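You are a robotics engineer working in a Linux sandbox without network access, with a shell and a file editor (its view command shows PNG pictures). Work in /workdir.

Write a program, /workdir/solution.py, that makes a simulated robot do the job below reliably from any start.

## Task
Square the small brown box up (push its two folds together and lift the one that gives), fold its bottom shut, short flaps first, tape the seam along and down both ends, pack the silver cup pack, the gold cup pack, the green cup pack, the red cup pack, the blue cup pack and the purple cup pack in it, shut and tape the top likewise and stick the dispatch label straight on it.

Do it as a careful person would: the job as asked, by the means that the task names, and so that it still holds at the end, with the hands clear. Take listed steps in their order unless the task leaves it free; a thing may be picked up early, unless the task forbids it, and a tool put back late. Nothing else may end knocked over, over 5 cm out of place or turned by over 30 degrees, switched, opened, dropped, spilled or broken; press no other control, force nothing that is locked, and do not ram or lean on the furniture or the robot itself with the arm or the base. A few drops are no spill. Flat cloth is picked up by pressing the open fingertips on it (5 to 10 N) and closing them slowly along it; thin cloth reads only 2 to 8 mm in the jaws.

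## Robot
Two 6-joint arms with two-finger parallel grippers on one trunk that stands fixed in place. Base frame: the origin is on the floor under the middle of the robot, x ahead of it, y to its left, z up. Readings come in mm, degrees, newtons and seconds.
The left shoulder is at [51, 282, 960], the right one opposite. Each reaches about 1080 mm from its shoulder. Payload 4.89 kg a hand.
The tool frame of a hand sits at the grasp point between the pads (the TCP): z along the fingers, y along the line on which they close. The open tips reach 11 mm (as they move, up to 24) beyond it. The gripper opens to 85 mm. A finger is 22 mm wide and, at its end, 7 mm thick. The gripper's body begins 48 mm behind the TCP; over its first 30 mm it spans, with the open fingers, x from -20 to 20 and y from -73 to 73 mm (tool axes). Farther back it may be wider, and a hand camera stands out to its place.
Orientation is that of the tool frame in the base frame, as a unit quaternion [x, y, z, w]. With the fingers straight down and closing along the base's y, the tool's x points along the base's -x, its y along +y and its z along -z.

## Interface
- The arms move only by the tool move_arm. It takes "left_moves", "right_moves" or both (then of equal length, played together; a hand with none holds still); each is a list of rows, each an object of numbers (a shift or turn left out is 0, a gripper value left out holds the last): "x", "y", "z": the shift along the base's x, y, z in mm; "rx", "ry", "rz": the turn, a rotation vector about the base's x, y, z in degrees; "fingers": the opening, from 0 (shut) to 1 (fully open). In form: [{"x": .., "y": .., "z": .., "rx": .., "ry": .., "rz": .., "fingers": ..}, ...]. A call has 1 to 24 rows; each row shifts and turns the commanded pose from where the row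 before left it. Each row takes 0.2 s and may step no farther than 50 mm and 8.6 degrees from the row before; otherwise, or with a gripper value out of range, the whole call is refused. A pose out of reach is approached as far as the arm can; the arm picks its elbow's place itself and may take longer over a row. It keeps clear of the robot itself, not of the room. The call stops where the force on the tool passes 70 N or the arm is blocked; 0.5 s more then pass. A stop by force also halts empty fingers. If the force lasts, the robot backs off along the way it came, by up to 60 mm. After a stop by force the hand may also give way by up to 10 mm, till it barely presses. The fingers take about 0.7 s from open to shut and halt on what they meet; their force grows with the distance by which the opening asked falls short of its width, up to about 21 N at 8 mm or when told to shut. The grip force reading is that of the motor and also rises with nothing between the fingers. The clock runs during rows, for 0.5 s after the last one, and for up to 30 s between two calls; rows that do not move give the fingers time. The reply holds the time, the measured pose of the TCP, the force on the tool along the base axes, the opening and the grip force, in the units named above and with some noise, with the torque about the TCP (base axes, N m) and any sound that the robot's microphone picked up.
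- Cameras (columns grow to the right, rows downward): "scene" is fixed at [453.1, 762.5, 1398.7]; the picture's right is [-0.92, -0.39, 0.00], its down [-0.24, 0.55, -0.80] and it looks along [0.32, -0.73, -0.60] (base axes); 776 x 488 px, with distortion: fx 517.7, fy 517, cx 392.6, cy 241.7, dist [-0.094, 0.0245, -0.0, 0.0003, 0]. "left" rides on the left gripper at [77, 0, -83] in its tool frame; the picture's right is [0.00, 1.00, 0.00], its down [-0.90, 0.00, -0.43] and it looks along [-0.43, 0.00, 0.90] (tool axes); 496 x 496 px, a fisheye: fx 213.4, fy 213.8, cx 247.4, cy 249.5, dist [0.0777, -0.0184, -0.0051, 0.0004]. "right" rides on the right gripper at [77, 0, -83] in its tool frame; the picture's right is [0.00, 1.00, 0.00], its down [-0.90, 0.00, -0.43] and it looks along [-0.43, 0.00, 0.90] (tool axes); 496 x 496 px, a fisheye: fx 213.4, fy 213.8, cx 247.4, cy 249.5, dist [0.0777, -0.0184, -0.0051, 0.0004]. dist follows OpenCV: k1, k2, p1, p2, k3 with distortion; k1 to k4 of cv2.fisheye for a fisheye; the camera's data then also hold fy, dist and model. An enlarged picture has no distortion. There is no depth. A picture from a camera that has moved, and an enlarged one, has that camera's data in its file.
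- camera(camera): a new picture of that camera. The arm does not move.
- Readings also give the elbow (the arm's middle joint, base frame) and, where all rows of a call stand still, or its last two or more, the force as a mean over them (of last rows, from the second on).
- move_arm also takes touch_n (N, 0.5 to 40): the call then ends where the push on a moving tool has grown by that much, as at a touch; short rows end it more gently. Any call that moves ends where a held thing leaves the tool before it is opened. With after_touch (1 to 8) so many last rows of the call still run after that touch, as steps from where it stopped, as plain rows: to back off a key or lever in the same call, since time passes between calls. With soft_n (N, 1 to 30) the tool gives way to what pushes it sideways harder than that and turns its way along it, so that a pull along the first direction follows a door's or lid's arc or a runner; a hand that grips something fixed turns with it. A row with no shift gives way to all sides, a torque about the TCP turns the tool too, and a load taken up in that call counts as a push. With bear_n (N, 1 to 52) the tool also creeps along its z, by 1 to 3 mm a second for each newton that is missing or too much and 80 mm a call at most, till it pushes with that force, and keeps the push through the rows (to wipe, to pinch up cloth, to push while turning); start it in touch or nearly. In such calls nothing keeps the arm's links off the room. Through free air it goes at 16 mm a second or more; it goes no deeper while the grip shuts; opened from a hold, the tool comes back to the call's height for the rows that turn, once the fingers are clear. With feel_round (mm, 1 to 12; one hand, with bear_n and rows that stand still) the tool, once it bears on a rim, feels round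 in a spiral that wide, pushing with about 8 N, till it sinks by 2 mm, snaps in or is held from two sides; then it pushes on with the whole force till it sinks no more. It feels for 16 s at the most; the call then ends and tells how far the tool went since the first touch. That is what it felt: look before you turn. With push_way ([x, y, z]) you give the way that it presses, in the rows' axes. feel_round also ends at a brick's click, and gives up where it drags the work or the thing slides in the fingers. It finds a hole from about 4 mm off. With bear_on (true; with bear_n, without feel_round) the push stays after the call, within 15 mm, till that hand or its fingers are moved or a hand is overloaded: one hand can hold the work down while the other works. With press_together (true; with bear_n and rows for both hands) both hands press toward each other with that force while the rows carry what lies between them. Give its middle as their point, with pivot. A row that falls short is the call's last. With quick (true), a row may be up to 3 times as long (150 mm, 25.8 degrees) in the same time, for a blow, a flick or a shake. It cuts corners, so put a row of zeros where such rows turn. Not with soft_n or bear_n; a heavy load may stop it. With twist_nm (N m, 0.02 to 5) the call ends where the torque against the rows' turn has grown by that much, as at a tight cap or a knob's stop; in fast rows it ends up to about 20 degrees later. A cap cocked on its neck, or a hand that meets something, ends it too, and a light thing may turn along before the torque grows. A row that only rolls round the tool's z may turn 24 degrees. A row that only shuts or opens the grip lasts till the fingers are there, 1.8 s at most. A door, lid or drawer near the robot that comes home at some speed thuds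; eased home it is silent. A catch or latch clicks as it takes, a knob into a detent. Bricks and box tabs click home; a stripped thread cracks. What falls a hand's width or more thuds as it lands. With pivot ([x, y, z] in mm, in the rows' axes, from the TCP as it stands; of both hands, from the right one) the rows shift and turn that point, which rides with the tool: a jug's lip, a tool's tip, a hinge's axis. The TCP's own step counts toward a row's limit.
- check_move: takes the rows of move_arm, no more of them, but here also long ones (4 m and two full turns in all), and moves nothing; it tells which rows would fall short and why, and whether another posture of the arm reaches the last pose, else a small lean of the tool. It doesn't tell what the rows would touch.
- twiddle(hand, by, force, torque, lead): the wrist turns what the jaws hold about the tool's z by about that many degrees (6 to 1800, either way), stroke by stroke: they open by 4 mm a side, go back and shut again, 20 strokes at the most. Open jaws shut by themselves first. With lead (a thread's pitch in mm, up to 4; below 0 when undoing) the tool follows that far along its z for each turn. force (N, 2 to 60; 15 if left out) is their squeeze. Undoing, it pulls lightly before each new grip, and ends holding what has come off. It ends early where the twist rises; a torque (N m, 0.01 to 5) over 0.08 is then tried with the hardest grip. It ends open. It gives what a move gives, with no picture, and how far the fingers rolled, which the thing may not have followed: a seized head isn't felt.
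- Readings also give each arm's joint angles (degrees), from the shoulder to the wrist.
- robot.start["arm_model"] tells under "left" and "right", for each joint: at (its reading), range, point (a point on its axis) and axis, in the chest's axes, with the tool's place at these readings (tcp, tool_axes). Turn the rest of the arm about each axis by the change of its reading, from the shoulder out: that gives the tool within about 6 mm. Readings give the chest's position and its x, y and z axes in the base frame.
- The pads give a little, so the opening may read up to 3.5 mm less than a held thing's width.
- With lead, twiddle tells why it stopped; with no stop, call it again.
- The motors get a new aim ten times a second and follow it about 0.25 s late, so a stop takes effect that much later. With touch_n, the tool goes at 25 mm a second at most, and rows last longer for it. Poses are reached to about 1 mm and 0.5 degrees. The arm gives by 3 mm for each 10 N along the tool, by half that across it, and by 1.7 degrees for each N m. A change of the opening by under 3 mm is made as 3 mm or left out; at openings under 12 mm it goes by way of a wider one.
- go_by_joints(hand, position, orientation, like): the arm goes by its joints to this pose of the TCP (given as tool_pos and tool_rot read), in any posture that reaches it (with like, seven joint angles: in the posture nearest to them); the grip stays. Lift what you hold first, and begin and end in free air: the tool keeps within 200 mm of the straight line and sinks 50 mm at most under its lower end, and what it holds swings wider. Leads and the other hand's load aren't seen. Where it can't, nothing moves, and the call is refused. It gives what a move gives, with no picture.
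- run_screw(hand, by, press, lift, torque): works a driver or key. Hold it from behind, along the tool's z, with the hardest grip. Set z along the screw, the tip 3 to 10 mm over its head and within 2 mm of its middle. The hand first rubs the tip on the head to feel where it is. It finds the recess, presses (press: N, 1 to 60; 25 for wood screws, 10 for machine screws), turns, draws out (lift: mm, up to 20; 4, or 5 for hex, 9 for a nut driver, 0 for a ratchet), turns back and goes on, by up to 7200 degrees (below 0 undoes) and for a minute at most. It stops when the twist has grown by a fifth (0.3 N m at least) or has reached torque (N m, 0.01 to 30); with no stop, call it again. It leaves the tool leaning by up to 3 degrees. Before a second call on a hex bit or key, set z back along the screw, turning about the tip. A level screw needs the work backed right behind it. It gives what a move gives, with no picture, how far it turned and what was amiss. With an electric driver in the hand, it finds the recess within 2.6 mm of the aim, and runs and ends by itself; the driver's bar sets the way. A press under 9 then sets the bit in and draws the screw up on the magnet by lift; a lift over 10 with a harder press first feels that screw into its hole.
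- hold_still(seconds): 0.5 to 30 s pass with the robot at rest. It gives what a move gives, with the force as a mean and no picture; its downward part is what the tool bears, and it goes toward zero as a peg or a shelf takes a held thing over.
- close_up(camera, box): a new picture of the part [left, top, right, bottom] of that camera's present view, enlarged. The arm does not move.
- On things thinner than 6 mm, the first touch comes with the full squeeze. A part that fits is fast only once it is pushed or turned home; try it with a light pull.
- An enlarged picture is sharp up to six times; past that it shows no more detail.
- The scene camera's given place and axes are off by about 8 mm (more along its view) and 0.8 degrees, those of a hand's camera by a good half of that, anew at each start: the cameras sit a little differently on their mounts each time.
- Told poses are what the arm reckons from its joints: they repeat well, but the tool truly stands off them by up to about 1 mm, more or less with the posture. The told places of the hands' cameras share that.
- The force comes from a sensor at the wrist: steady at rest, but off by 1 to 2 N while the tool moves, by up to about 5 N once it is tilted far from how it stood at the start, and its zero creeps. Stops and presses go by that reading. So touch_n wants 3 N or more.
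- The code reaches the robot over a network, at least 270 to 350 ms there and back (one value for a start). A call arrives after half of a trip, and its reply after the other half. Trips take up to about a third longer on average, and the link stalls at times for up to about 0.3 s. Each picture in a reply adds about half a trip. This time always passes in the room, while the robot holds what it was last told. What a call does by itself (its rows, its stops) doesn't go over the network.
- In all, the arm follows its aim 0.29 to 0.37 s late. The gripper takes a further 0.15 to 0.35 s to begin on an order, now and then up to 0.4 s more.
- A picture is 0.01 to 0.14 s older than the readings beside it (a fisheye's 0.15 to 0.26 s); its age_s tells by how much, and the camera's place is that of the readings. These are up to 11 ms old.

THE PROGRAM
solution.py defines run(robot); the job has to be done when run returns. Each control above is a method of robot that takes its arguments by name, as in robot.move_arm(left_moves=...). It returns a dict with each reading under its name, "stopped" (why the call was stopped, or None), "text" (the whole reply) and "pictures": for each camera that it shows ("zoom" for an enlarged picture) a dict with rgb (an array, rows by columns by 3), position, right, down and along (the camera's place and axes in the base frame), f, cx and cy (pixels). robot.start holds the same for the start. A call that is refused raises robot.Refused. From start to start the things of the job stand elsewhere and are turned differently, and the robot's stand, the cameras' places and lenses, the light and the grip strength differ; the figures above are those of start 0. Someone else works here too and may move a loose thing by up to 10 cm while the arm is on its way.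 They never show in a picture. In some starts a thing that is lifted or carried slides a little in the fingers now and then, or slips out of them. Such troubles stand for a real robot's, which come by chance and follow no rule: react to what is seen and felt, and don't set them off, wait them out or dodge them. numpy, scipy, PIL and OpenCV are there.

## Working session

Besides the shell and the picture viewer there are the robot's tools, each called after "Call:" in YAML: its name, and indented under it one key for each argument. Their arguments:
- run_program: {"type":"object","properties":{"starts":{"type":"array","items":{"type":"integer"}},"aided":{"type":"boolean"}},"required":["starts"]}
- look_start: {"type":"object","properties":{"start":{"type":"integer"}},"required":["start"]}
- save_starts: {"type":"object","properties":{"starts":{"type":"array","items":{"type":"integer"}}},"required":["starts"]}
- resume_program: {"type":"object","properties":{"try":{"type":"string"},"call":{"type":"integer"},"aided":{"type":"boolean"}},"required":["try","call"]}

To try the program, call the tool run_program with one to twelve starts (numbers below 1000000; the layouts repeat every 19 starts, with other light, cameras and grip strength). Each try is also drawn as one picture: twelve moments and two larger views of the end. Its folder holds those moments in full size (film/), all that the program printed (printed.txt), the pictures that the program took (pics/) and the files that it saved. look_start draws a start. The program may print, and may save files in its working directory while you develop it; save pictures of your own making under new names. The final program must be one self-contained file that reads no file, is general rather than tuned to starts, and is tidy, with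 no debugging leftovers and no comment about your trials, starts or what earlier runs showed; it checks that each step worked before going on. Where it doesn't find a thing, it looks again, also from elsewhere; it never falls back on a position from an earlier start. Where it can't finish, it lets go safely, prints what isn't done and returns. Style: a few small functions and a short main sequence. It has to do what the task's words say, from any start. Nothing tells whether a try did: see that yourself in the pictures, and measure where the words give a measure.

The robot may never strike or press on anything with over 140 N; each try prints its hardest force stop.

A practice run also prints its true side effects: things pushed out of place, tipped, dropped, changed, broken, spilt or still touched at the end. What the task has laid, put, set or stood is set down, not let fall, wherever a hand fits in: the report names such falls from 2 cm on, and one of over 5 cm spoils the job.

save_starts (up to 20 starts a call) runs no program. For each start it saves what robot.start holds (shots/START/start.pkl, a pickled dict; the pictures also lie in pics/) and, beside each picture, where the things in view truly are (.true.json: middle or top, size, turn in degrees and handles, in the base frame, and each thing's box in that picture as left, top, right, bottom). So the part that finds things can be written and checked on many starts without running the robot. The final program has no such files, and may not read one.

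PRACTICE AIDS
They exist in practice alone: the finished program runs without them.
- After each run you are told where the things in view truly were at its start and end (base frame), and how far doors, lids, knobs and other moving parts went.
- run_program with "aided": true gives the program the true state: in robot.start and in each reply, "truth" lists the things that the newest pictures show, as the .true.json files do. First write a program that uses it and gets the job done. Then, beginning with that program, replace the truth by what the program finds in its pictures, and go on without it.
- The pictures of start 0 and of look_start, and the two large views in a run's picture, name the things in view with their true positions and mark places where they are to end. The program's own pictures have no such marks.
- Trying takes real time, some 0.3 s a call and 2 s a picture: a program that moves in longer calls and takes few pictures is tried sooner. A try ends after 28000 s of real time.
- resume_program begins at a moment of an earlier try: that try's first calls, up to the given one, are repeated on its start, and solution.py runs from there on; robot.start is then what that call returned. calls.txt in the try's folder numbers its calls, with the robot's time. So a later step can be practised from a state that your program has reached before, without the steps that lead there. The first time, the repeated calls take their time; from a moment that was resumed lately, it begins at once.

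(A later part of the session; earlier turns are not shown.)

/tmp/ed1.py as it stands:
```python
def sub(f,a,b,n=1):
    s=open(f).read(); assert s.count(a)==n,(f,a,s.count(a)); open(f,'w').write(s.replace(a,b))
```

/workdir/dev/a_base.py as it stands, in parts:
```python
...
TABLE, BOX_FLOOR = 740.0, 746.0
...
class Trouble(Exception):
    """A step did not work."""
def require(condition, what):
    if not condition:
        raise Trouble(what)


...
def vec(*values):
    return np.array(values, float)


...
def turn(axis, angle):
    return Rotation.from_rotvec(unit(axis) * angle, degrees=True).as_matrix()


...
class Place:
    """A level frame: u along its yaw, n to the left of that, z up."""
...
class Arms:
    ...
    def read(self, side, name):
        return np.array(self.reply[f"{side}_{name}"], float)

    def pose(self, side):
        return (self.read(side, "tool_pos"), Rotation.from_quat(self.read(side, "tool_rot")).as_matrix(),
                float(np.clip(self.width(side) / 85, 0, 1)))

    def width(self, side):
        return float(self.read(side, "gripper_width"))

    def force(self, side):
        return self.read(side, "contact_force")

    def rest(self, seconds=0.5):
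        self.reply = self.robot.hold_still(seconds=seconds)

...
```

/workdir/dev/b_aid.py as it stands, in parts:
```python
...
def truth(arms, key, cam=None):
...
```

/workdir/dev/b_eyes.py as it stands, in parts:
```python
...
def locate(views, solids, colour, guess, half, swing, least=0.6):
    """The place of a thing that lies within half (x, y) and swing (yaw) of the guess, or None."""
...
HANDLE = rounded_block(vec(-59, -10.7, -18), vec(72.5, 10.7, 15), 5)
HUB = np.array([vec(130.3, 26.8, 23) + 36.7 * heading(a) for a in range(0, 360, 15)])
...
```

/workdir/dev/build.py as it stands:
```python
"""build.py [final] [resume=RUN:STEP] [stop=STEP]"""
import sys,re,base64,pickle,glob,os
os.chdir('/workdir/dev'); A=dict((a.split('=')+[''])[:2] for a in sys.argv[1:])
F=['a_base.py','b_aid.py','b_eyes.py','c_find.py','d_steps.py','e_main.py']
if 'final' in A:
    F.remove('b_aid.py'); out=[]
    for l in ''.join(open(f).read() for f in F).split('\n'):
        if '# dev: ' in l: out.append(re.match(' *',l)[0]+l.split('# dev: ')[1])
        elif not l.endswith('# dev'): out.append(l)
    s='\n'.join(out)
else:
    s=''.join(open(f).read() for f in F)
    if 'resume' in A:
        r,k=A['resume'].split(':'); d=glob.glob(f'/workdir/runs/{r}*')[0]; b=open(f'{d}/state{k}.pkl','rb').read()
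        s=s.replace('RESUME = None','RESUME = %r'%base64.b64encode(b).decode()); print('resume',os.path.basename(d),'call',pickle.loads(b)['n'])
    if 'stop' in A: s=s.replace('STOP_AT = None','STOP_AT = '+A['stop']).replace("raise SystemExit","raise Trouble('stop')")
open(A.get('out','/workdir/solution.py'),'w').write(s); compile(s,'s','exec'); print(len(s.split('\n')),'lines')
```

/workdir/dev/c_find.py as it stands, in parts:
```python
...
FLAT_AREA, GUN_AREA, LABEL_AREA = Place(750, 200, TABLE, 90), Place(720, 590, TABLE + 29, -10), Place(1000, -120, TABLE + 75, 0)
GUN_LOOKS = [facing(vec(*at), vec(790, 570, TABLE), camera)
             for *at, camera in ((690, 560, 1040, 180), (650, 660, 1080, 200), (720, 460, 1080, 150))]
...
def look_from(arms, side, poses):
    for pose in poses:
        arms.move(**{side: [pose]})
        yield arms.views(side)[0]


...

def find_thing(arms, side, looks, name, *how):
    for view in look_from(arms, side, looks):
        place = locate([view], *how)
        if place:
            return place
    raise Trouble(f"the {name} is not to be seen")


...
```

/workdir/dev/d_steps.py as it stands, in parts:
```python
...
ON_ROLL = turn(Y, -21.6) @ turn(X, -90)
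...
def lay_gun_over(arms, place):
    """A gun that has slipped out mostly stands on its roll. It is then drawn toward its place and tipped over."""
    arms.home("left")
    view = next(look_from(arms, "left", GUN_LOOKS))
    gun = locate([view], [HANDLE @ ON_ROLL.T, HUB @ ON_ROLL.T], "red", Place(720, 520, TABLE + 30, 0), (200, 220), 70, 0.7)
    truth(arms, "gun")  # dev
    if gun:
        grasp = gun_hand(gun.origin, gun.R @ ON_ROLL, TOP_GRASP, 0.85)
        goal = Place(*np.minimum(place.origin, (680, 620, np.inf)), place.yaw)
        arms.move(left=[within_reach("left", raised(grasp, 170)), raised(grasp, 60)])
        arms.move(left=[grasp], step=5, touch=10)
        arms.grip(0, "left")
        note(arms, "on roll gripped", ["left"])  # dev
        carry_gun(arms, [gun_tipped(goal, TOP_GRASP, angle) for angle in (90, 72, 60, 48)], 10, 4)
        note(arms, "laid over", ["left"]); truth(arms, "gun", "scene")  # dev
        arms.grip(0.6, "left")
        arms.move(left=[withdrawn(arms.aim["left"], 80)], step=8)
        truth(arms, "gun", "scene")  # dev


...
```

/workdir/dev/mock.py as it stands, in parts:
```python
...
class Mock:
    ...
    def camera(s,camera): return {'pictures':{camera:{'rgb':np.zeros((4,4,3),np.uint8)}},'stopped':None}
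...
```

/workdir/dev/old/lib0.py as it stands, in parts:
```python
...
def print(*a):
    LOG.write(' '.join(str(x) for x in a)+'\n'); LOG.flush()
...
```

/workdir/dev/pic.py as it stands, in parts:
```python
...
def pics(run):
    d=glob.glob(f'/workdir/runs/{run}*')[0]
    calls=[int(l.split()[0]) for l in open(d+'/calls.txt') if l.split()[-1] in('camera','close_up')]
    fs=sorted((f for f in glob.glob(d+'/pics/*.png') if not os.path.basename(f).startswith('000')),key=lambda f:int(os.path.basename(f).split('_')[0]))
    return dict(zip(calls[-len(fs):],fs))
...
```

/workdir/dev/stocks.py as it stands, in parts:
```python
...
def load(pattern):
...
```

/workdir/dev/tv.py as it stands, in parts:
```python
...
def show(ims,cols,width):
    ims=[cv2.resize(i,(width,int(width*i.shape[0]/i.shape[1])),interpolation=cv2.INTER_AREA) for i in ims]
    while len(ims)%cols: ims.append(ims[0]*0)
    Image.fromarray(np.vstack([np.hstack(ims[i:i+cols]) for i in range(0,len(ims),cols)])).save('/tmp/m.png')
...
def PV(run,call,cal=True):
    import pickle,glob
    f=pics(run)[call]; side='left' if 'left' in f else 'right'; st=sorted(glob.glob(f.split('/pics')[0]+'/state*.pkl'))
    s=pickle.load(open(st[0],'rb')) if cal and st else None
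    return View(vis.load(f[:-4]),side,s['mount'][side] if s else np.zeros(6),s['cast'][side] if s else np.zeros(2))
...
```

```bash
cd /workdir/dev; sed -n '/STEP 3/,$p' /workdir/runs/069_start106/log.txt | cut -c1-170; echo; for s in 111 117 1092 1097; do echo "--- $s"; grep "seat \[\|STEP\|TROUBLE\|stock\|stray \[\|left the" /workdir/runs/069_start$s/log.txt | grep -v "STEP [0124]" | cut -c1-112 | head -60; done
```

```text
== STEP 3 tape the bottom #123 t=268
   locate red [762.4 545.9 -26. ] 1.0
   locate red [761.6 545.5 -26. ] 1.0
     T#129 red tape gun [854.0, 521.0, 769.0] -26.0 0 [[762.0, 546.0, 769.0]]
   seat [ 0.8 -0.  -0.1 -0.3 -0. ] 0.9 grip 21.1 true h[-0.3  0.2  0.9] c[-0.1  0.6  0.8] swing -0.1
tipped #134 t=289 | l e[-0.1  0.2  1.5] F[-2.1,2.3,0.2] w21.8
   ! #135 move_arm 291.3 stopped in row 6 (left hand): the held thing left the tool; the commanded pose is now the 
   locate red [776.7 553.6  -3.8] 0.62
   locate red [691.5 816.9  -9.9] 0.39
   locate red [693.1 582.4 -32.3] 0.27
   locate red [691.6 819.2 -11.7] 0.41
TROUBLE the tape gun is not to be seen
     T#151 bbf=90 bw=90 fbf=90 lbf=93 ltf=0 lw=90 rbf=93 | in [703.0, 150.0, 926.0] -143.0 | front [648.0, 224.0, 881.0] -143.0 90

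--- 111
   ! #48 move_arm 87.2 stopped in row 3 (right hand): the held thing left the tool; the commanded pose is now th
== STEP 3 tape the bottom #123 t=271
   seat [ 0.8 -1.3 -1.8 -0.  -0.4] 0.9 grip 28.0 true h[-1.4  0.8  0.6] c[-1.1  0.1  0.1] swing -0.3
   seat [ 0.1 -0.3  1.5  0.  -2.5] 0.87 grip 27.7 true h[-1.8 -0.4  0.4] c[-1.6 -0.4  0.1] swing -0.2
   seat [ 0.  -0.3  1.3 -0.1 -2.5] 0.84 grip 27.4 true h[-1.3 -0.4 -0.1] c[-0.9 -0.7 -0.2] swing -0.1
   seat [ 1.9  0.9  1.   1.5 -2.3] 0.92 grip 27.5 true h[-2.   1.8 -1.1] c[-1.6 -1.3  1. ] swing 1.3
   seat [ 0.6 -0.9 -1.5 -0.5 -0.5] 0.91 grip 27.9 true h[-1.5  0.5  0.1] c[-0.7  0.7  0.7] swing 0.4
== STEP 5 pack the cup packs #218 t=466
   ! #248 move_arm 527.5 stopped in row 1 (right hand): the held thing left the tool; the commanded pose is now 
   stock ['silver'] ['gold', 'green', 'red', 'blue', 'purple']
   ! #277 move_arm 576.2 stopped in row 1 (right hand): the held thing left the tool; the commanded pose is now 
   ! #279 move_arm 579.6 heard: thud stopped in row 6 (right hand): the held thing left the tool; the commanded 
   stock ['silver'] ['green', 'red', 'blue', 'purple']
   stray [855. -34. 774.] 0.81 -> [885. -14. 766.] 30 True 0.88
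   ! #310 move_arm 641.3 stopped in row 2 (right hand): the held thing left the tool; the commanded pose is now 
   ! #314 move_arm 652.1 heard: thud stopped in row 5 (right hand): the held thing left the tool; the commanded 
   stock ['silver'] ['red', 'blue', 'purple']
   stray [922. -36. 766.] 0.71 -> [913. -41. 766.] 40 True 0.85
   stray [881. -63. 774.] 0.71 -> [872.  -9. 766.] 40 True 0.5
   stray [842.   9. 766.] 0.7 -> [836.  -6. 766.] 70 True 0.93
   stock ['silver'] ['red', 'blue', 'purple']
   stray [881. -63. 774.] 0.74 -> [912. -40. 766.] 40 True 0.72
   stray [922. -36. 766.] 0.7 -> [875.  -8. 766.] 40 True 0.36
   stray [833. -14. 766.] 0.68 -> [836.  -5. 766.] 70 True 0.94
   ! #385 move_arm 783.2 stopped in row 1 (right hand): the held thing left the tool; the commanded pose is now 
   stock ['silver', 'red', 'blue', 'purple'] []
   stray [881. -63. 774.] 0.75 -> [913. -40. 766.] 40 True 0.79
   stray [922. -36. 766.] 0.73 -> [947.   9. 774.] 0 False 0.36
   stray [841.   7. 766.] 0.69 -> [836.  -6. 766.] 70 True 0.92
   ! #466 move_arm 949.6 stopped in row 3 (right hand): the held thing left the tool; the commanded pose is now 
   ! #477 move_arm 978.6 stopped in row 1 (right hand): the held thing left the tool; the commanded pose is now 
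   ! #478 move_arm 980.1 stopped in row 1 (right hand): the held thing left the tool; the commanded pose is now 
   ! #479 move_arm 982.5 stopped in row 1 (right hand): the held thing left the tool; the commanded pose is now 
   ! #480 move_arm 984.2 stopped in row 1 (right hand): the held thing left the tool; the commanded pose is now 
   stock ['silver', 'red', 'blue', 'purple'] ['gold']
   stray [843.   8. 766.] 0.69 -> [836.  -6. 766.] 70 True 0.92
   stock ['silver', 'red', 'blue', 'purple', 'gold'] []
   stray [843.  10. 766.] 0.7 -> [836.  -6. 766.] 70 True 0.91
   ! #549 move_arm 1132.4 stopped in row 1 (right hand): the held thing left the tool; the commanded pose is now
   ! #550 move_arm 1134.1 stopped in row 1 (right hand): the held thing left the tool; the commanded pose is now
   ! #562 move_arm 1169.4 stopped in row 1 (right hand): the held thing left the tool; the commanded pose is now
   ! #563 move_arm 1171.1 stopped in row 1 (right hand): the held thing left the tool; the commanded pose is now
   stock ['silver', 'red', 'blue', 'purple', 'gold'] ['green']
   ! #595 move_arm 1231.2 stopped in row 1 (right hand): the held thing left the tool; the commanded pose is now
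   ! #596 move_arm 1233.0 stopped in row 1 (right hand): the held thing left the tool; the commanded pose is now
   stock ['silver', 'red', 'blue', 'purple', 'gold', 'green'] []
== STEP 6 fold the top shut #615 t=1273
== STEP 7 tape the top #654 t=1371
   seat [ 0.1 -1.4 -1.4 -0.3  0.1] 0.91 grip 27.9 true h[-0.5  0.5  0.5] c[-0.7 -0.5  0.5] swing 0.0
   seat [-0.5 -1.   1.6 -0.2 -2.8] 0.82 grip 27.2 true h[-0.8 -1.1  1.2] c[-0.8 -0.5 -0. ] swing -0.7
   seat [-0.4 -1.1  1.5 -0.1 -2. ] 0.86 grip 27.5 true h[-0.4 -0.6  1.4] c[-1.3 -0.6  0. ] swing -0.8
   seat [ 1.2  0.4  0.8  1.4 -2.9] 0.84 grip 28.0 true h[-1.7  1.5  0.4] c[-1.2 -1.1  1.6] swing 0.7
   seat [-0.6 -2.7 -2.2 -0.8  0. ] 0.89 grip 27.9 true h[-0.4  0.7  2.6] c[-0.2  0.5 -0.1] swing -1.7
== STEP 8 stick the label on #718 t=1503
   ! #736 move_arm 1546.5 stopped in row 2 (left hand): the held thing left the tool; the commanded pose is now 
   ! #747 move_arm 1567.7 stopped in row 2 (left hand): the held thing left the tool; the commanded pose is now 
   ! #751 move_arm 1574.8 stopped in row 2 (left hand): the held thing left the tool; the commanded pose is now 
   ! #755 move_arm 1581.8 stopped in row 2 (left hand): the held thing left the tool; the commanded pose is now 
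   ! #760 move_arm 1594.7 stopped in row 3 (left hand): the held thing left the tool; the commanded pose is now 
--- 117
   ! #48 move_arm 85.8 stopped in row 3 (right hand): the held thing left the tool; the commanded pose is now th
== STEP 3 tape the bottom #123 t=262
   seat [-0.2 -0.8  0.3 -0.6 -0.8] 0.78 grip 20.8 true h[-0.6 -0.6  0.2] c[-0.8  0.2  0.2] swing -0.0
   ! #135 move_arm 283.9 stopped in row 8 (left hand): the held thing left the tool; the commanded pose is now t
   ! #149 move_arm 315.4 stopped in row 4 (left hand): the held thing left the tool; the commanded pose is now t
   seat [-0.3 -0.9  0.2 -1.2  0.7] 0.86 grip 21.2 true h[ 0.3 -0.6 -0.7] c[-0.1  0.3 -0.5] swing 0.1
   seat [-1.3 -1.   0.5 -0.3  1.3] 0.94 grip 21.0 true h[ 1.  -0.5 -1.1] c[ 0.9  0.1 -3.2] swing -1.3
   seat [-1.3 -0.9  0.5 -0.3  1. ] 0.91 grip 21.2 true h[ 1.  -0.  -1.8] c[ 1.1 -0.  -3.1] swing -0.8
   seat [0.1 0.6 0.  4.2 1.8] 0.89 grip 20.6 true h[ 0.5  4.1 -3.1] c[ 1.2 -2.5 -1.9] swing 0.7
   seat [-2.3 -1.2  0.5 -0.4  1.1] 0.86 grip 21.1 true h[ 2.   0.4 -1.7] c[ 2.  -0.5 -2.9] swing -0.7
== STEP 5 pack the cup packs #247 t=508
   stock ['silver', 'gold', 'green', 'red', 'blue', 'purple'] []
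== STEP 6 fold the top shut #369 t=752
== STEP 7 tape the top #408 t=846
   seat [-0.2 -1.1  0.2 -0.5 -0. ] 0.82 grip 20.7 true h[-0.2 -0.1 -0.1] c[-0.2 -0.2 -0.6] swing -0.3
   seat [-4.  -5.6  0.4 -0.3  0.1] 0.23 grip 20.8 true h[ 4.6  0.  12.9] c[ 2.6  0.1 -7.7] swing -12.7
   seat [-0.3 -1.   0.1 -0.6 -1. ] 0.86 grip 21.1 true h[ 0.1 -0.4  0.5] c[-0.  -0.3  0.4] swing -0.1
   seat [-0.2 -0.6  0.9 -0.3 -0.9] 0.77 grip 20.5 true h[-0.4 -0.1 -0. ] c[-0.3 -0.5 -0.2] swing -0.1
   seat [-3.9 -4.5  0.1 -0.7 -1.9] 0.31 grip 21.0 true h[ 3.4 -0.7 12.9] c[ 1.4 -0.5 -6. ] swing -11.7
   seat [-0.4 -1.4  0.3 -0.6 -0.9] 0.84 grip 21.3 true h[-0.4 -0.6  0.9] c[-0.6  0.4  0.1] swing -0.5
   seat [ 0.2 -1.   0.3 -0.7 -0.5] 0.85 grip 20.4 true h[-1.1  0.2  0.3] c[-1.1 -0.   0.4] swing 0.0
   seat [ 0.4 -0.8  1.3 -0.  -1.4] 0.82 grip 20.9 true h[-1.2 -0.5  1.6] c[-1.3 -0.2 -0.3] swing -1.2
   seat [ 0.2 -0.4  1.  -0.  -2.1] 0.78 grip 20.8 true h[-0.8 -0.5  1.7] c[-0.8 -0.1 -0.6] swing -1.4
   seat [ 1.7  0.4  0.5  3.7 -0.7] 0.88 grip 21.4 true h[-1.7  3.6  0. ] c[-0.9 -2.5  0.2] swing 0.1
   seat [-4.3 -0.8 -0.  -0.7 -1.5] 0.88 grip 20.8 true h[3.7 0.3 1.3] c[ 3.8 -0.3  1.1] swing -0.1
== STEP 8 stick the label on #524 t=1082
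   ! #542 move_arm 1123.2 stopped in row 2 (left hand): the held thing left the tool; the commanded pose is now 
   ! #553 move_arm 1141.4 stopped in row 2 (left hand): the held thing left the tool; the commanded pose is now 
   ! #557 move_arm 1147.4 stopped in row 2 (left hand): the held thing left the tool; the commanded pose is now 
   ! #561 move_arm 1153.4 stopped in row 2 (left hand): the held thing left the tool; the commanded pose is now 
   ! #566 move_arm 1165.1 stopped in row 3 (left hand): the held thing left the tool; the commanded pose is now 
--- 1092
   ! #48 move_arm 91.7 stopped in row 3 (left hand): the held thing left the tool; the commanded pose is now the
== STEP 3 tape the bottom #123 t=282
   seat [-0.1 -0.4 -1.4  0.5 -0.2] 0.86 grip 37.5 true h[-3.8  0.3 -0.5] c[-4.6 -0.1 -0.8] swing -0.2
   seat [ 1.3  1.3  0.4  0.1 -0.5] 0.94 grip 38.3 true h[-4.2 -0.3 -2. ] c[-4.1 -0.1  0.1] swing 1.3
   seat [ 1.   1.1  0.5  0.1 -0.3] 0.9 grip 37.9 true h[-4.2 -0.1 -1.5] c[-4.  -0.5  0.6] swing 1.3
   seat [ 0.3  1.2  0.3  1.3 -0.1] 0.89 grip 37.7 true h[-4.3  0.9 -2.2] c[-4.6 -0.9  0.4] swing 1.6
   seat [-0.   1.4 -1.2  0.6 -0.5] 0.87 grip 38.0 true h[-3.7  0.2 -2.1] c[-4.4 -0.3  0.1] swing 1.4
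== STEP 5 pack the cup packs #216 t=484
   stock ['silver'] ['gold', 'green', 'red', 'blue', 'purple']
   ! #306 move_arm 665.9 stopped in row 1 (right hand): the held thing left the tool; the commanded pose is now 
   stock ['silver', 'gold', 'green', 'red', 'blue', 'purple'] []
== STEP 6 fold the top shut #363 t=788
== STEP 7 tape the top #402 t=887
   seat [-0.1 -0.3 -1.   0.6 -0.5] 0.86 grip 37.5 true h[-3.3  0.1 -0.6] c[-3.7 -0.5 -0.5] swing 0.0
   seat [ 1.   0.9  0.4  0.2 -0.8] 0.89 grip 37.7 true h[-3.7  0.4 -1.2] c[-3.5 -0.1  1. ] swing 1.3
   seat [-0.1  1.2  0.7  0.5 -0.9] 0.86 grip 38.2 true h[-3.1  0.3 -1.9] c[-3.7 -0.5  0.1] swing 1.2
   seat [-0.1  1.3  0.1  1.5 -0.4] 0.86 grip 37.5 true h[-3.8  1.5 -1.5] c[-3.3 -1.2  0.5] swing 1.2
   seat [-0.   1.1 -1.1  0.6 -0.9] 0.85 grip 37.5 true h[-3.1  0.5 -1.6] c[-3.3  0.1  0.5] swing 1.3
== STEP 8 stick the label on #468 t=1028
   ! #486 move_arm 1075.6 stopped in row 2 (left hand): the held thing left the tool; the commanded pose is now 
   ! #497 move_arm 1097.0 stopped in row 2 (left hand): the held thing left the tool; the commanded pose is now 
   ! #504 move_arm 1110.7 stopped in row 2 (left hand): the held thing left the tool; the commanded pose is now 
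   ! #509 move_arm 1123.3 stopped in row 3 (left hand): the held thing left the tool; the commanded pose is now 
--- 1097
   ! #48 move_arm 85.3 stopped in row 3 (left hand): the held thing left the tool; the commanded pose is now the
== STEP 3 tape the bottom #123 t=266
   seat [ 0.1 -0.7 -1.3 -0.5  0.3] 0.86 grip 27.6 true h[-0.   0.5 -0.5] c[ 0.3 -0.5 -0.9] swing -0.2
   seat [ 0.6  0.7  0.8 -0.5 -1.5] 0.91 grip 26.3 true h[-0.  -1.  -1.8] c[-0.1 -0.5 -0.2] swing 1.0
   seat [ 0.6  0.8  0.5 -0.5 -1.4] 0.93 grip 26.5 true h[-0.1 -0.3 -1.9] c[-0.  -0.2 -0.1] swing 1.1
   seat [ 0.4  1.7  0.1  1.8 -1.8] 0.85 grip 27.1 true h[-1.2  2.4 -2.8] c[-1.3 -1.2  0.1] swing 1.8
   seat [ 0.1  0.2 -0.8 -0.9  0.4] 0.86 grip 26.7 true h[ 3.8 -0.7 -1.3] c[ 3.2 -0.5  0.5] swing 1.1
== STEP 5 pack the cup packs #216 t=460
   stock ['silver', 'gold', 'green'] ['red', 'blue', 'purple']
   ! #348 move_arm 718.4 heard: thud stopped in row 6 (right hand): the held thing left the tool; the commanded 
   stock ['silver', 'gold', 'green', 'red', 'blue'] []
   stray [ 770. -207.  766.] 0.88 -> [ 770. -208.  766.] 280 True 0.9
   stock ['silver', 'gold', 'green', 'red', 'blue'] ['purple']
   stock ['silver', 'gold', 'green', 'red', 'blue', 'purple'] []
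== STEP 6 fold the top shut #433 t=905
== STEP 7 tape the top #472 t=999
   seat [-0.  -0.6 -1.3 -0.4 -0.5] 0.83 grip 26.9 true h[0.9 0.3 0.2] c[ 0.5 -0.1  0.4] swing 0.1
   seat [ 3.7 -0.6 -0.4 -0.8 -3.3] 0.91 grip 27.1 true h[0.6 0.1 1.1] c[ 1.  -0.7 -0.5] swing -1.0
   seat [ 1.7 -0.1 -0.5 -0.9 -4. ] 0.89 grip 26.6 true h[ 1.4 -0.1  1.2] c[ 0.8 -0.9 -0.5] swing -1.0
   seat [ 0.   0.8  0.1  1.7 -3. ] 0.81 grip 26.4 true h[-0.7  2.5 -0.4] c[-0.2 -1.7  0.8] swing 0.7
   seat [ 0.1 -0.2 -1.6 -0.8 -1.1] 0.85 grip 26.5 true h[0.2 0.1 0.3] c[ 0.1 -0.  -0.1] swing -0.3
== STEP 8 stick the label on #534 t=1127
   ! #562 move_arm 1191.2 stopped in row 2 (left hand): the held thing left the tool; the commanded pose is now 
   ! #566 move_arm 1198.6 stopped in row 2 (left hand): the held thing left the tool; the commanded pose is now 
   ! #570 move_arm 1206.2 stopped in row 2 (left hand): the held thing left the tool; the commanded pose is now 
   ! #575 move_arm 1218.8 stopped in row 3 (left hand): the held thing left the tool; the commanded pose is now 
```

```bash
cd /workdir/dev; cat pic.py mont.py tv.py; ls /workdir/runs/069_start106/pics | tail -12; sed -n '134,152p' /workdir/runs/069_start106/calls.txt | cut -c1-140; sed -n '/STEP 3/,/STEP 4/p' /workdir/runs/069_start117/log.txt | cut -c1-150 | head -30
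```

```text
#!/usr/bin/env python3
"""pic.py RUN call... -> paths of the pictures of these calls"""
import sys,glob,os
def pics(run):
    d=glob.glob(f'/workdir/runs/{run}*')[0]
    calls=[int(l.split()[0]) for l in open(d+'/calls.txt') if l.split()[-1] in('camera','close_up')]
    fs=sorted((f for f in glob.glob(d+'/pics/*.png') if not os.path.basename(f).startswith('000')),key=lambda f:int(os.path.basename(f).split('_')[0]))
    return dict(zip(calls[-len(fs):],fs))
if __name__=='__main__':
    P=pics(sys.argv[1]); print(*([P[int(c)] for c in sys.argv[2:]] or [f'{k}:{os.path.basename(v)}' for k,v in P.items()]))
#!/usr/bin/env python3
import sys,glob
from PIL import Image,ImageDraw
# mont.py cols width files...
cols=int(sys.argv[1]); w=int(sys.argv[2]); fs=sys.argv[3:]
ims=[Image.open(f).convert('RGB') for f in fs]
ims=[i.resize((w,int(i.height*w/i.width)),Image.LANCZOS) for i in ims]
rows=[ims[i:i+cols] for i in range(0,len(ims),cols)]
H=sum(max(i.height for i in r) for r in rows)
W=Image.new('RGB',(w*cols,H)); y=0;k=0
for r in rows:
    for j,i in enumerate(r):
        ImageDraw.Draw(i).text((3,3),fs[k].split('/')[-1][:-4],fill=(255,255,0)); k+=1
        W.paste(i,(j*w,y))
    y+=max(i.height for i in r)
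W.save('/tmp/m.png')
import sys,json,time,numpy as np,cv2
from PIL import Image
import vis
exec(open('/workdir/dev/a_base.py').read()); exec(open('/workdir/dev/b_eyes.py').read())
np.set_printoptions(precision=1,suppress=True,linewidth=200)
S=(38,40,42,46,48,50,51,53)
def V(path,mount=None,cast=None):
    side='left' if path.endswith('_l') else 'right'
    return View(vis.load(path),side,np.zeros(6) if mount is None else mount[side],np.zeros(2) if cast is None else cast[side])
def truth(s): return json.load(open(f'/workdir/runs/036_start{s}/truth.json'))
def flat_true(T):
    b=T['small brown box']; yaw=b['yaw']+180; return np.r_[(np.array(b['centre'])-90*heading(yaw))[:2],yaw]
def draw(v,solids,colour=None,reach=3,scale=2):
    im=cv2.resize(np.asarray(v.picture['rgb']),None,fx=scale,fy=scale,interpolation=cv2.INTER_CUBIC)
    for s in solids:
        B,o=v.outline(s)
        for p in v.pixels(B@s): cv2.circle(im,tuple(((p+.5)*scale-.5).round().astype(int).tolist()),1,(0,255,0),-1)
        if colour:
            for p in v.border(s,colour,reach)[1]: cv2.circle(im,tuple(((p+.5)*scale-.5).round().astype(int).tolist()),1,(255,0,255),-1)
    return im
def show(ims,cols,width):
    ims=[cv2.resize(i,(width,int(width*i.shape[0]/i.shape[1])),interpolation=cv2.INTER_AREA) for i in ims]
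    while len(ims)%cols: ims.append(ims[0]*0)
    Image.fromarray(np.vstack([np.hstack(ims[i:i+cols]) for i in range(0,len(ims),cols)])).save('/tmp/m.png')
from pic import pics
def log(*a): print(*a)
def PV(run,call,cal=True):
    import pickle,glob
    f=pics(run)[call]; side='left' if 'left' in f else 'right'; st=sorted(glob.glob(f.split('/pics')[0]+'/state*.pkl'))
    s=pickle.load(open(st[0],'rb')) if cal and st else None
    return View(vis.load(f[:-4]),side,s['mount'][side] if s else np.zeros(6),s['cast'][side] if s else np.zeros(2))
def tool_of(v):
    p=v.picture; C=np.array([p[k] for k in('right','down','along')]); T=np.array([[0,1,0],unit(vec(-.9,0,-.43)),unit(vec(-.43,0,.9))]); R=C.T@T
    return p['position']-R@vec(77,0,-83),R
166_left.json
166_left.png
175_left.json
175_left.png
178_left.json
178_left.png
181_left.json
181_left.png
184_left.json
184_left.png
185_scene.json
185_scene.png
134 288.9 s move_arm
135 291.3 s move_arm
136 292.8 s move_arm
137 295.8 s move_arm
138 298.7 s move_arm
139 300.8 s move_arm
140 302.1 s hold_still
141 302.5 s camera
142 303.9 s move_arm
143 305.2 s hold_still
144 305.6 s camera
145 307.6 s move_arm
146 308.9 s hold_still
147 309.2 s camera
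148 312.3 s move_arm
149 313.6 s hold_still
150 313.9 s camera
151 314.5 s camera
152 318.6 s move_arm
== STEP 3 tape the bottom #123 t=262
   locate red [694.8 539.9 -10. ] 1.0
   locate red [694.5 539.8  -9.9] 1.0
     T#129 red tape gun [789.0, 542.0, 769.0] -10.0 0 [[694.0, 541.0, 769.0]]
   seat [-0.2 -0.8  0.3 -0.6 -0.8] 0.78 grip 20.8 true h[-0.6 -0.6  0.2] c[-0.8  0.2  0.2] swing -0.0
tipped #134 t=281 | l e[-0.1 -0.4  0.9] F[-0.2,1.5,-3.7] w22.0
   ! #135 move_arm 283.9 stopped in row 8 (left hand): the held thing left the tool; the commanded pose is now the 
   locate red [693.  473.8  23.4] 0.95
on roll gripped #144 t=303 | l e[ 0.1 -0.3 -0.1] F[-0.7,-1.0,1.7] w46.4
laid over #146 t=310 | l e[-0.3 -0.3 -2.7] F[-1.6,-0.5,1.2] w45.6
     T#147 red tape gun [800.0, 570.0, 810.0] 3.0 48 [[711.0, 554.0, 842.0]]
   ! #149 move_arm 315.4 stopped in row 4 (left hand): the held thing left the tool; the commanded pose is now the 
     T#152 red tape gun [822.0, 528.0, 769.0] 9.0 0 [[732.0, 496.0, 769.0]]
   locate red [733.1 495.3   9.2] 1.0
   locate red [732.9 495.5   9.4] 1.0
     T#158 red tape gun [822.0, 528.0, 769.0] 9.0 0 [[732.0, 496.0, 769.0]]
   seat [-0.3 -0.9  0.2 -1.2  0.7] 0.86 grip 21.2 true h[ 0.3 -0.6 -0.7] c[-0.1  0.3 -0.5] swing 0.1
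tipped #163 t=339 | l e[ 0.1 -0.4  0.7] F[-1.1,1.1,0.2] w22.0
   seat [-1.3 -1.   0.5 -0.3  1.3] 0.94 grip 21.0 true h[ 1.  -0.5 -1.1] c[ 0.9  0.1 -3.2] swing -1.3
   seat [-1.3 -0.9  0.5 -0.3  1. ] 0.91 grip 21.2 true h[ 1.  -0.  -1.8] c[ 1.1 -0.  -3.1] swing -0.8
   feel -3 2.8
   ! #175 move_arm 360.6 heard: rip
   feel 0 4.2
   ! #178 move_arm 367.2 heard: rip, rip
roll [-135.4   18.   110. ] #178 t=367 | l e[ 0.5 -0.1 -0.1] F[0.0,1.9,-7.3] w22.0
   feel -3 1.2
   ! #183 move_arm 374.0 heard: rip
   feel 0 5.7
   ! #186 move_arm 378.4 heard: rip
roll [-100.     7.7  105. ] #186 t=378 | l e[0.5 0.2 1.9] F[-0.9,1.0,-1.3] w22.0
```

```bash
cd /workdir/dev; python3 mont.py 3 480 $(python3 pic.py 069_start106 141 147 151)
```

```text
(no output)
```

View /tmp/m.png

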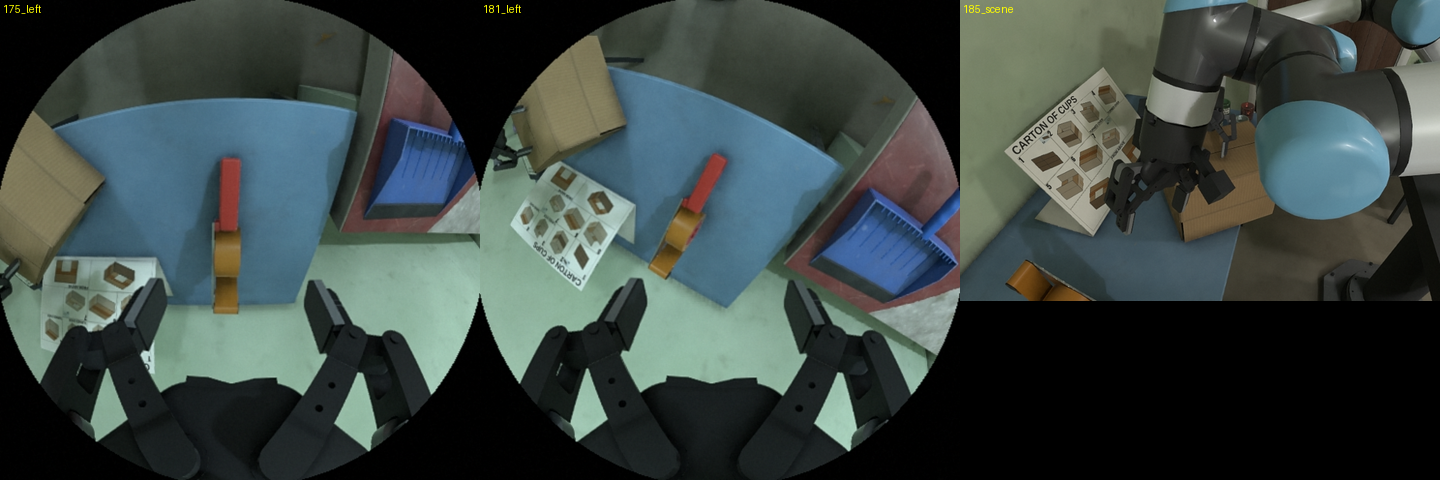

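```bash
cd /workdir/dev; grep -n "left the tool\|TROUBLE\|locate red\|tape gun\|STEP\|snap" /workdir/runs/060_start109/log.txt | cut -c1-140 | sed -n 1,40p; ls /workdir/runs | grep -v "^0[0-4]" | tr '\n' ' '; python3 pic.py 060_start109 | tr ' ' '\n' | tail -12 | tr '\n' ' '
```

```text
2:   locate red [749.  549.8  -5.9] 1.0
10:== STEP 0 square the box up #37 t=67
16:   ! #48 move_arm 86.6 stopped in row 3 (right hand): the held thing left the tool; the commanded pose is now the
23:== STEP 1 stand it bottom up #68 t=140
38:== STEP 2 fold the bottom shut #105 t=216
44:== STEP 3 tape the bottom #123 t=270
45:   locate red [749.3 549.7  -5.9] 1.0
46:   locate red [749.1 550.3  -5.7] 1.0
47:     T#129 red tape gun [842.0, 558.0, 769.0] -6.0 0 [[747.0, 550.0, 769.0]]
52:   locate red [751.5 550.2  -5.3] 1.0
53:   locate red [751.4 550.8  -5.2] 1.0
54:     T#154 red tape gun [844.0, 559.0, 769.0] -5.0 0 [[749.0, 550.0, 769.0]]
79:   ! #198 move_arm 431.9 heard: snap
81:   ! #202 move_arm 445.4 stopped in row 17 (left hand): the held thing left the tool; the commanded pose is now the
82:   locate red [908.1 622.5 -25. ] 0.32
85:== STEP 4 turn the box over #211 t=460
99:== STEP 5 pack the cup packs #240 t=522
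175:== STEP 6 fold the top shut #362 t=772
187:== STEP 7 tape the top #401 t=868
188:   locate red [934.2 674.3 -56.3] 0.3
189:   locate red [912.3 648.9 -44.9] 0.23
190:   locate red [914.6 697.2 -55.5] 0.39
191:TROUBLE the tape gun is not to be seen
050_start21 050_start26 050_start28 050_start30 050_start31 050_start33 050_start35 050_start36 051_start27 051_start29 051_start54 051_start55 051_start57 051_start58 051_start59 051_start60 051_start61 051_start62 051_start63 051_start64 052_start57 053_start65 053_start66 053_start67 053_start68 053_start69 053_start70 053_start71 053_start72 053_start73 053_start74 053_start75 053_start76 054_start77 054_start78 054_start79 054_start80 054_start81 054_start82 054_start83 054_start84 054_start85 054_start86 054_start87 054_start88 055_start100 055_start89 055_start90 055_start91 055_start92 055_start93 055_start94 055_start95 055_start96 055_start97 055_start98 055_start99 056_start91 057_start92 058_start95 059_start92 060_start101 060_start102 060_start103 060_start104 060_start105 060_start106 060_start107 060_start108 060_start109 060_start88 060_start95 060_start98 066_start1008 066_start1020 066_start1026 066_start1058 066_start106 066_start1069 066_start1076 066_start1081 066_start1082 066_start1092 066_start1093 066_start1097 067_start106 068_start106 069_start106 069_start1082 069_start1092 069_start1097 069_start110 069_start111 069_start112 069_start113 069_start114 069_start115 069_start116 069_start117 354:403_right.png 358:407_right.png 361:410_right.png 365:415_left.png 366:416_right.png 376:426_left.png 377:427_right.png 401:453_left.png 404:456_left.png 407:459_left.png 410:462_left.png 411:463_scene.png 
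```

```bash
cd /workdir/dev; cat > /tmp/gun1.py <<'E'
from tv import *
import tv
exec(open('/workdir/dev/c_find.py').read())
def log(*a): print('   ',*a[2:],end=' ')
tv.log=log
ROLL=vec(130.3,26.8,0)
G={k:turn(Y,p)@turn(X,-90) for k,p in (('roll',-21.6),('nose',51))}
for run,calls in (('069_start106',(144,147,150)),('069_start106',(141,)),('069_start117',(141,)),('060_start109',(404,407,410)),('060_start109',(404,)),('069_start117',(126,)),('069_start117',(155,)),('069_start110',(126,))):
    P=pics(run); calls=[min(P,key=lambda k:abs(k-c)) for c in calls]; V=[PV(run,c) for c in calls]; print('\n',run,calls)
    locate(V,[HANDLE,HUB],'red',GUN_AREA,(200,220),60)
    for k,R in G.items():
        print(k,end=''); locate(V,[HANDLE@R.T],'red',Place(780,560,TABLE+54-(R@ROLL)[2],0),(230,220),80)
show([np.asarray(PV('060_start109',c).picture['rgb']) for c in (404,407,410)],3,440)
E
./py /tmp/gun1.py; python3 -c "
import json;t=json.load(open('/workdir/runs/060_start109/pics/456_left.json'));print(list(t))"; ls /workdir/runs/060_start109
```

```text
 069_start106 [144, 147, 150]
    [689.9 815.9  -9.4] 0.38 roll    [776.8 553.9  -3.7] 0.96 nose    [646.9 550.9   3. ] 0.03 
 069_start106 [141]
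    [689.1 817.  -10. ] 0.39 roll    [776.3 553.6  -3.8] 0.94 nose    [653.  551.1   2.4] 0.09 
 069_start117 [141]
    [697.7 467.8  13.4] 0.42 roll    [692.7 474.1  23.8] 0.93 nose    [647.9 538.7  23.4] 0.19 
 060_start109 [404, 407, 410]
    [929.7 672.4 -56.2] 0.2 roll    [1017.5  596.7  -14.6] 0.28 nose    [800.4 577.7   7.2] 0.08 
 060_start109 [404]
    [934.4 674.3 -56.4] 0.32 roll    [1026.2  595.6  -20.1] 0.39 nose    [800.4 577.7   7.2] 0.23 
 069_start117 [126]
    [694.8 539.9 -10. ] 1.0 roll    [692.6 541.1 -17.8] 0.5 nose    [652.1 537.7  -7.3] 0.38 
 069_start117 [155]
    [733.1 495.3   9.2] 1.0 roll    [731.2 494.6  15.3] 0.48 nose    [671.4 521.4   8.5] 0.2 
 069_start110 [127]
    [803.5 492.2   5.5] 1.0 roll    [789.8 492.5  17.1] 0.5 nose    [700.  547.5   9.6] 0.26 ['position', 'right', 'down', 'along', 'f', 'cx', 'cy', 'fy', 'dist', 'model', 'age_s']
calls.txt
film
film.png
log.txt
pics
printed.txt
solution.py
state0.pkl
state1.pkl
state2.pkl
state3.pkl
state4.pkl
state5.pkl
state6.pkl
state7.pkl
```

View /tmp/m.png

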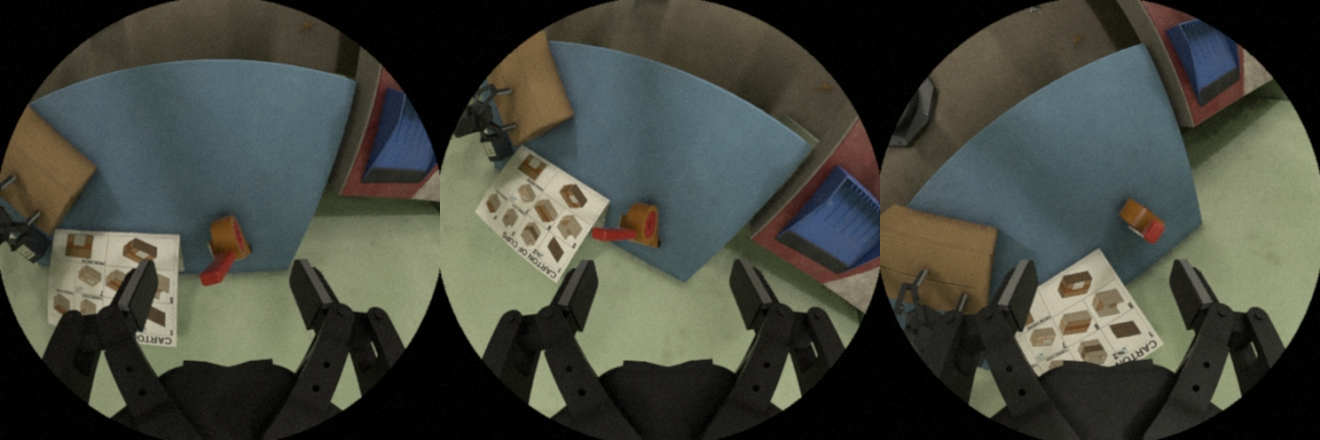

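```bash
cd /workdir/dev; cat > /tmp/ed.py <<'E'
exec(open('/tmp/ed1.py').read())
sub('c_find.py','''def find_thing(arms, side, looks, name, *how):
    for view in look_from(arms, side, looks):
        place = locate([view], *how)
        if place:
            return place
    raise Trouble(f"the {name} is not to be seen")
''','''def look_for(arms, side, looks, *how):
    """Locates a thing from the first of the looks that shows it."""
    return next(filter(None, (locate([view], *how) for view in look_from(arms, side, looks))), None)


def find_thing(arms, side, looks, name, *how):
    place = look_for(arms, side, looks, *how)
    require(place, f"the {name} is not to be seen")
    return place
''')
sub('d_steps.py','''    view = next(look_from(arms, "left", GUN_LOOKS))
    gun = locate([view], [HANDLE @ ON_ROLL.T, HUB @ ON_ROLL.T], "red", Place(720, 520, TABLE + 30, 0), (200, 220), 70, 0.7)
''','''    gun = look_for(arms, "left", GUN_LOOKS, [HANDLE @ ON_ROLL.T], "red", Place(720, 520, TABLE + 31, 0), (200, 220), 80, 0.75)
''')
E
python3 /tmp/ed.py; awk '/#455|#46[0-9]|#47[0-9]|#48[0-9]|#54[5-9]|#55[0-9]|#56[0-9]|#59[0-9]/' /workdir/runs/069_start111/log.txt | cut -c1-150 | head -40; sed -n '/STEP 5/,/stock/p' /workdir/runs/069_start111/log.txt | cut -c1-140 | tail -14
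```

```text
cup gripped, force 8.2 #465 t=948 | r e[-0.9  0.2  1. ] F[0.3,-0.1,1.1] w62.8
   ! #466 move_arm 949.6 stopped in row 3 (right hand): the held thing left the tool; the commanded pose is now the
   ! #470 move_arm 960.9 stopped in row 5 (right hand): the force on the tool changed by as much as was asked; the 
set 17 #470 t=961 | r e[0. 0. 0.] F[-0.6,-0.2,0.1] w64.0
   ! #477 move_arm 978.6 stopped in row 1 (right hand): the held thing left the tool; the commanded pose is now the
   ! #478 move_arm 980.1 stopped in row 1 (right hand): the held thing left the tool; the commanded pose is now the
   ! #479 move_arm 982.5 stopped in row 1 (right hand): the held thing left the tool; the commanded pose is now the
   ! #480 move_arm 984.2 stopped in row 1 (right hand): the held thing left the tool; the commanded pose is now the
cup gripped, force 3.7 #481 t=986 | r e[0. 0. 0.] F[-0.7,0.4,1.5] w47.6
   ! #483 move_arm 992.2 stopped in row 9 (right hand): the force on the tool changed by as much as was asked; the 
set 2 #483 t=992 | r e[0. 0. 0.] F[-0.4,0.5,-0.3] w47.6
     T#489 btf=1 bw=90 ftf=0 lbf=90 ltf=1 lw=90 rtf=-0 | in None None | front [710.0, 221.0, 792.0] 0.0 90
   ! #549 move_arm 1132.4 stopped in row 1 (right hand): the held thing left the tool; the commanded pose is now the
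   ! #550 move_arm 1134.1 stopped in row 1 (right hand): the held thing left the tool; the commanded pose is now the
cup gripped, force 3.6 #552 t=1137 | r e[0.  0.1 0.2] F[-0.9,0.1,0.3] w47.6
   ! #555 move_arm 1149.3 stopped in row 11 (right hand): the force on the tool changed by as much as was asked; the
set -1 #555 t=1149 | r e[0. 0. 0.] F[-0.4,-0.3,0.2] w47.6
   ! #562 move_arm 1169.4 stopped in row 1 (right hand): the held thing left the tool; the commanded pose is now the
   ! #563 move_arm 1171.1 stopped in row 1 (right hand): the held thing left the tool; the commanded pose is now the
cup gripped, force 3.5 #565 t=1174 | r e[ 0.  -0.1  0. ] F[-1.1,0.1,0.0] w47.6
   ! #567 move_arm 1180.5 stopped in row 9 (right hand): the force on the tool changed by as much as was asked; the 
set 3 #567 t=1180 | r e[0. 0. 0.] F[0.1,0.3,-0.7] w47.6
   ! #595 move_arm 1231.2 stopped in row 1 (right hand): the held thing left the tool; the commanded pose is now the
   ! #596 move_arm 1233.0 stopped in row 1 (right hand): the held thing left the tool; the commanded pose is now the
cup gripped, force 5.0 #598 t=1236 | r e[-0.1  0.  -0.1] F[-0.2,0.0,0.1] w47.6
   close [743. -65. 740.] 0.99 [0. 1.]
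   way (265, 15)
cup gripped, force 7.9 #247 t=526 | r e[-0.2 -0.1 -0.3] F[-0.8,-0.2,0.9] w47.6
   low way (60, 155, 20) 8.5
   ! #248 move_arm 527.5 stopped in row 1 (right hand): the held thing left the tool; the commanded pose is now the
   ! #250 move_arm 532.4 heard: thud
   box standing_shape [710.6 130.7  -0.  186.6] 0.83
     T#253 btf=1 bw=90 ftf=0 lbf=92 ltf=1 lw=90 rtf=-0 | in None None | front [710.0, 221.0, 792.0] 0.0 90
   cup gold [742. -67. 803.] 0.92
   cup green [ 979. -240.  803.] 0.81
   cup red [ 837. -113.  803.] 0.79
   cup blue [639. -88. 803.] 0.77
   cup purple [ 829. -206.  803.] 0.95
   stock ['silver'] ['gold', 'green', 'red', 'blue', 'purple']
```

```bash
cd /workdir/dev; cat exp.py; sed -n '247,251p' /workdir/runs/069_start111/calls.txt; grep -h -A1 "left the tool" /workdir/runs/0{51,60,66,69}_*/log.txt | grep -B1 "heard: thud$" | cut -c1-110
cat > /tmp/g1.py <<'E'
def go(arms, bench):
    r = arms.robot
    log('start', r.start['right_grip_force'], r.start['right_gripper_width'], r.start['right_tool_pos'], r.start['right_contact_force'])
    for i in range(5):
        arms.rest(); log(arms.reply['time_s'], arms.reply['right_grip_force'], arms.width('right'), arms.force('right'), arms.pose('right')[0])
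        if i in (0, 4): r.camera(camera='right'); truth(arms, 'gold')
E
python3 exp.py 069_start111 5 /tmp/g1.py
```

```text
"""exp.py RUN STEP file : solution.py = dev build + file (which defines go(arms, bench)); for resume_program at any call"""
import sys,subprocess
subprocess.run(['python3','/workdir/dev/build.py',f'resume={sys.argv[1]}:{sys.argv[2]}'])
s=open('/workdir/solution.py').read()+'\nKEEP=%d\n'%(len(sys.argv)>4)+open(sys.argv[3]).read()+'''
def run(robot):
    arms = Arms(robot); arms.robot = Tap(robot); aim = dict(arms.aim)
    bench = resumed(arms, list(STEPS)); arms.aim = arms.aim if KEEP else aim; arms.robot.n = 0
    try: go(arms, bench)
    except Trouble as t: log("TROUBLE", t)
'''
open('/workdir/solution.py','w').write(s)
247 526.2 s hold_still
248 527.5 s move_arm
249 528.8 s hold_still
250 532.4 s move_arm
251 535.1 s move_arm
   ! #248 move_arm 527.5 stopped in row 1 (right hand): the held thing left the tool; the commanded pose is no
   ! #250 move_arm 532.4 heard: thud
resume 069_start111 call 218
1584 lines
```

Call:
resume_program:
  try: "069_start111"
  call: 248
  aided: true

```text
start 111: the program ran to its end; ended at 535 s after 7 calls; force stops 0; side effects: cup pack is still touched; picture: runs/070_start111/film.png
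truly, at the start (base frame, mm): small brown box middle [738.0, 287.0, 742.0], turned -73.0 degrees; silver cup pack middle [715.0, -165.0, 774.0], turned 147.0 degrees; small brown box inside top [696.0, 274.0, 833.0], turned -73.0 degrees; gold cup pack middle [743.0, -66.0, 774.0], turned -115.0 degrees; green cup pack middle [977.0, -238.0, 774.0], turned -76.0 degrees; red cup pack middle [837.0, -112.0, 774.0], turned -15.0 degrees; blue cup pack middle [639.0, -84.0, 774.0], turned -174.0 degrees; purple cup pack middle [830.0, -206.0, 774.0], turned -13.0 degrees; dispatch label middle [950.0, -127.0, 815.0], turned -82.0 degrees; small brown box front bottom flap middle [646.0, 258.0, 742.0], turned to 0.0 degrees (shut 90.0, open 0.0); small brown box left bottom flap middle [638.0, 298.0, 749.0], turned to 0.0 degrees (shut 90.0, open 0.0); small brown box left wall middle [726.0, 325.0, 749.0], turned to 2.0 degrees (shut 90.0, open 0.0); small brown box back bottom flap middle [700.0, 86.0, 752.0], turned to 0.0 degrees (shut 90.0, open 0.0); small brown box back wall middle [792.0, 115.0, 752.0], turned to 178.0 degrees (shut 90.0, open 0.0); small brown box left top flap middle [814.0, 353.0, 749.0], turned to 0.0 degrees (shut 90.0, open 0.0); small brown box front top flap middle [830.0, 315.0, 742.0], turned to 0.0 degrees (shut 90.0, open 0.0)
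truly, at the end (base frame, mm): small brown box middle [710.0, 221.0, 792.0], turned 0.0 degrees; silver cup pack middle [694.0, 128.0, 778.0], turned -178.0 degrees; small brown box inside top [710.0, 129.0, 748.0], turned 0.0 degrees; gold cup pack middle [742.0, -65.0, 774.0], turned -114.0 degrees; green cup pack middle [977.0, -238.0, 774.0], turned -76.0 degrees; red cup pack middle [837.0, -112.0, 774.0], turned -15.0 degrees; blue cup pack middle [639.0, -84.0, 774.0], turned -174.0 degrees; purple cup pack middle [830.0, -206.0, 774.0], turned -13.0 degrees; dispatch label middle [950.0, -127.0, 815.0], turned -82.0 degrees; small brown box back wall middle [709.0, 37.0, 792.0], turned to 89.6 degrees (shut 90.0, open 0.0); small brown box back top flap middle [709.0, 38.0, 889.0], turned to 1.0 degrees (shut 90.0, open 0.0); small brown box back bottom flap middle [709.0, 83.0, 742.0], turned to 90.4 degrees (shut 90.0, open 0.0); small brown box right wall middle [842.0, 129.0, 792.0], turned to 90.4 degrees (shut 90.0, open 0.0); small brown box right top flap middle [842.0, 129.0, 885.0], turned to -0.0 degrees (shut 90.0, open 0.0); small brown box left bottom flap middle [624.0, 128.0, 747.0], turned to 92.1 degrees (shut 90.0, open 0.0); label feeder middle [975.0, -123.0, 777.0], turned -82.0 degrees
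truly, parts that move: small brown box front bottom flap turns from 90 (shut) to 0 (open) degrees: 0 at the start, 0 to 90.4 on the way, 90.2 at the end; small brown box left bottom flap turns from 90 (shut) to 0 (open) degrees: 0 at the start, -2.4 to 156.9 on the way, 92.1 at the end; small brown box left wall turns from 90 (shut) to 0 (open) degrees: 2 at the start, 2 to 135 on the way, 90.4 at the end; small brown box back bottom flap turns from 90 (shut) to 0 (open) degrees: 0 at the start, 0 to 90.4 on the way, 90.4 at the end; small brown box back wall turns from 90 (shut) to 0 (open) degrees: 178 at the start, 45 to 178 on the way, 89.6 at the end; small brown box left top flap turns from 90 (shut) to 0 (open) degrees: 0 at the start, 0 to 1.1 on the way, 1.1 at the end; small brown box front top flap turns from 90 (shut) to 0 (open) degrees: 0 at the start, 0 to 1.5 on the way, 0.3 at the end; small brown box back top flap turns from 90 (shut) to 0 (open) degrees: 0 at the start, -0.2 to 1.1 on the way, 1 at the end
```

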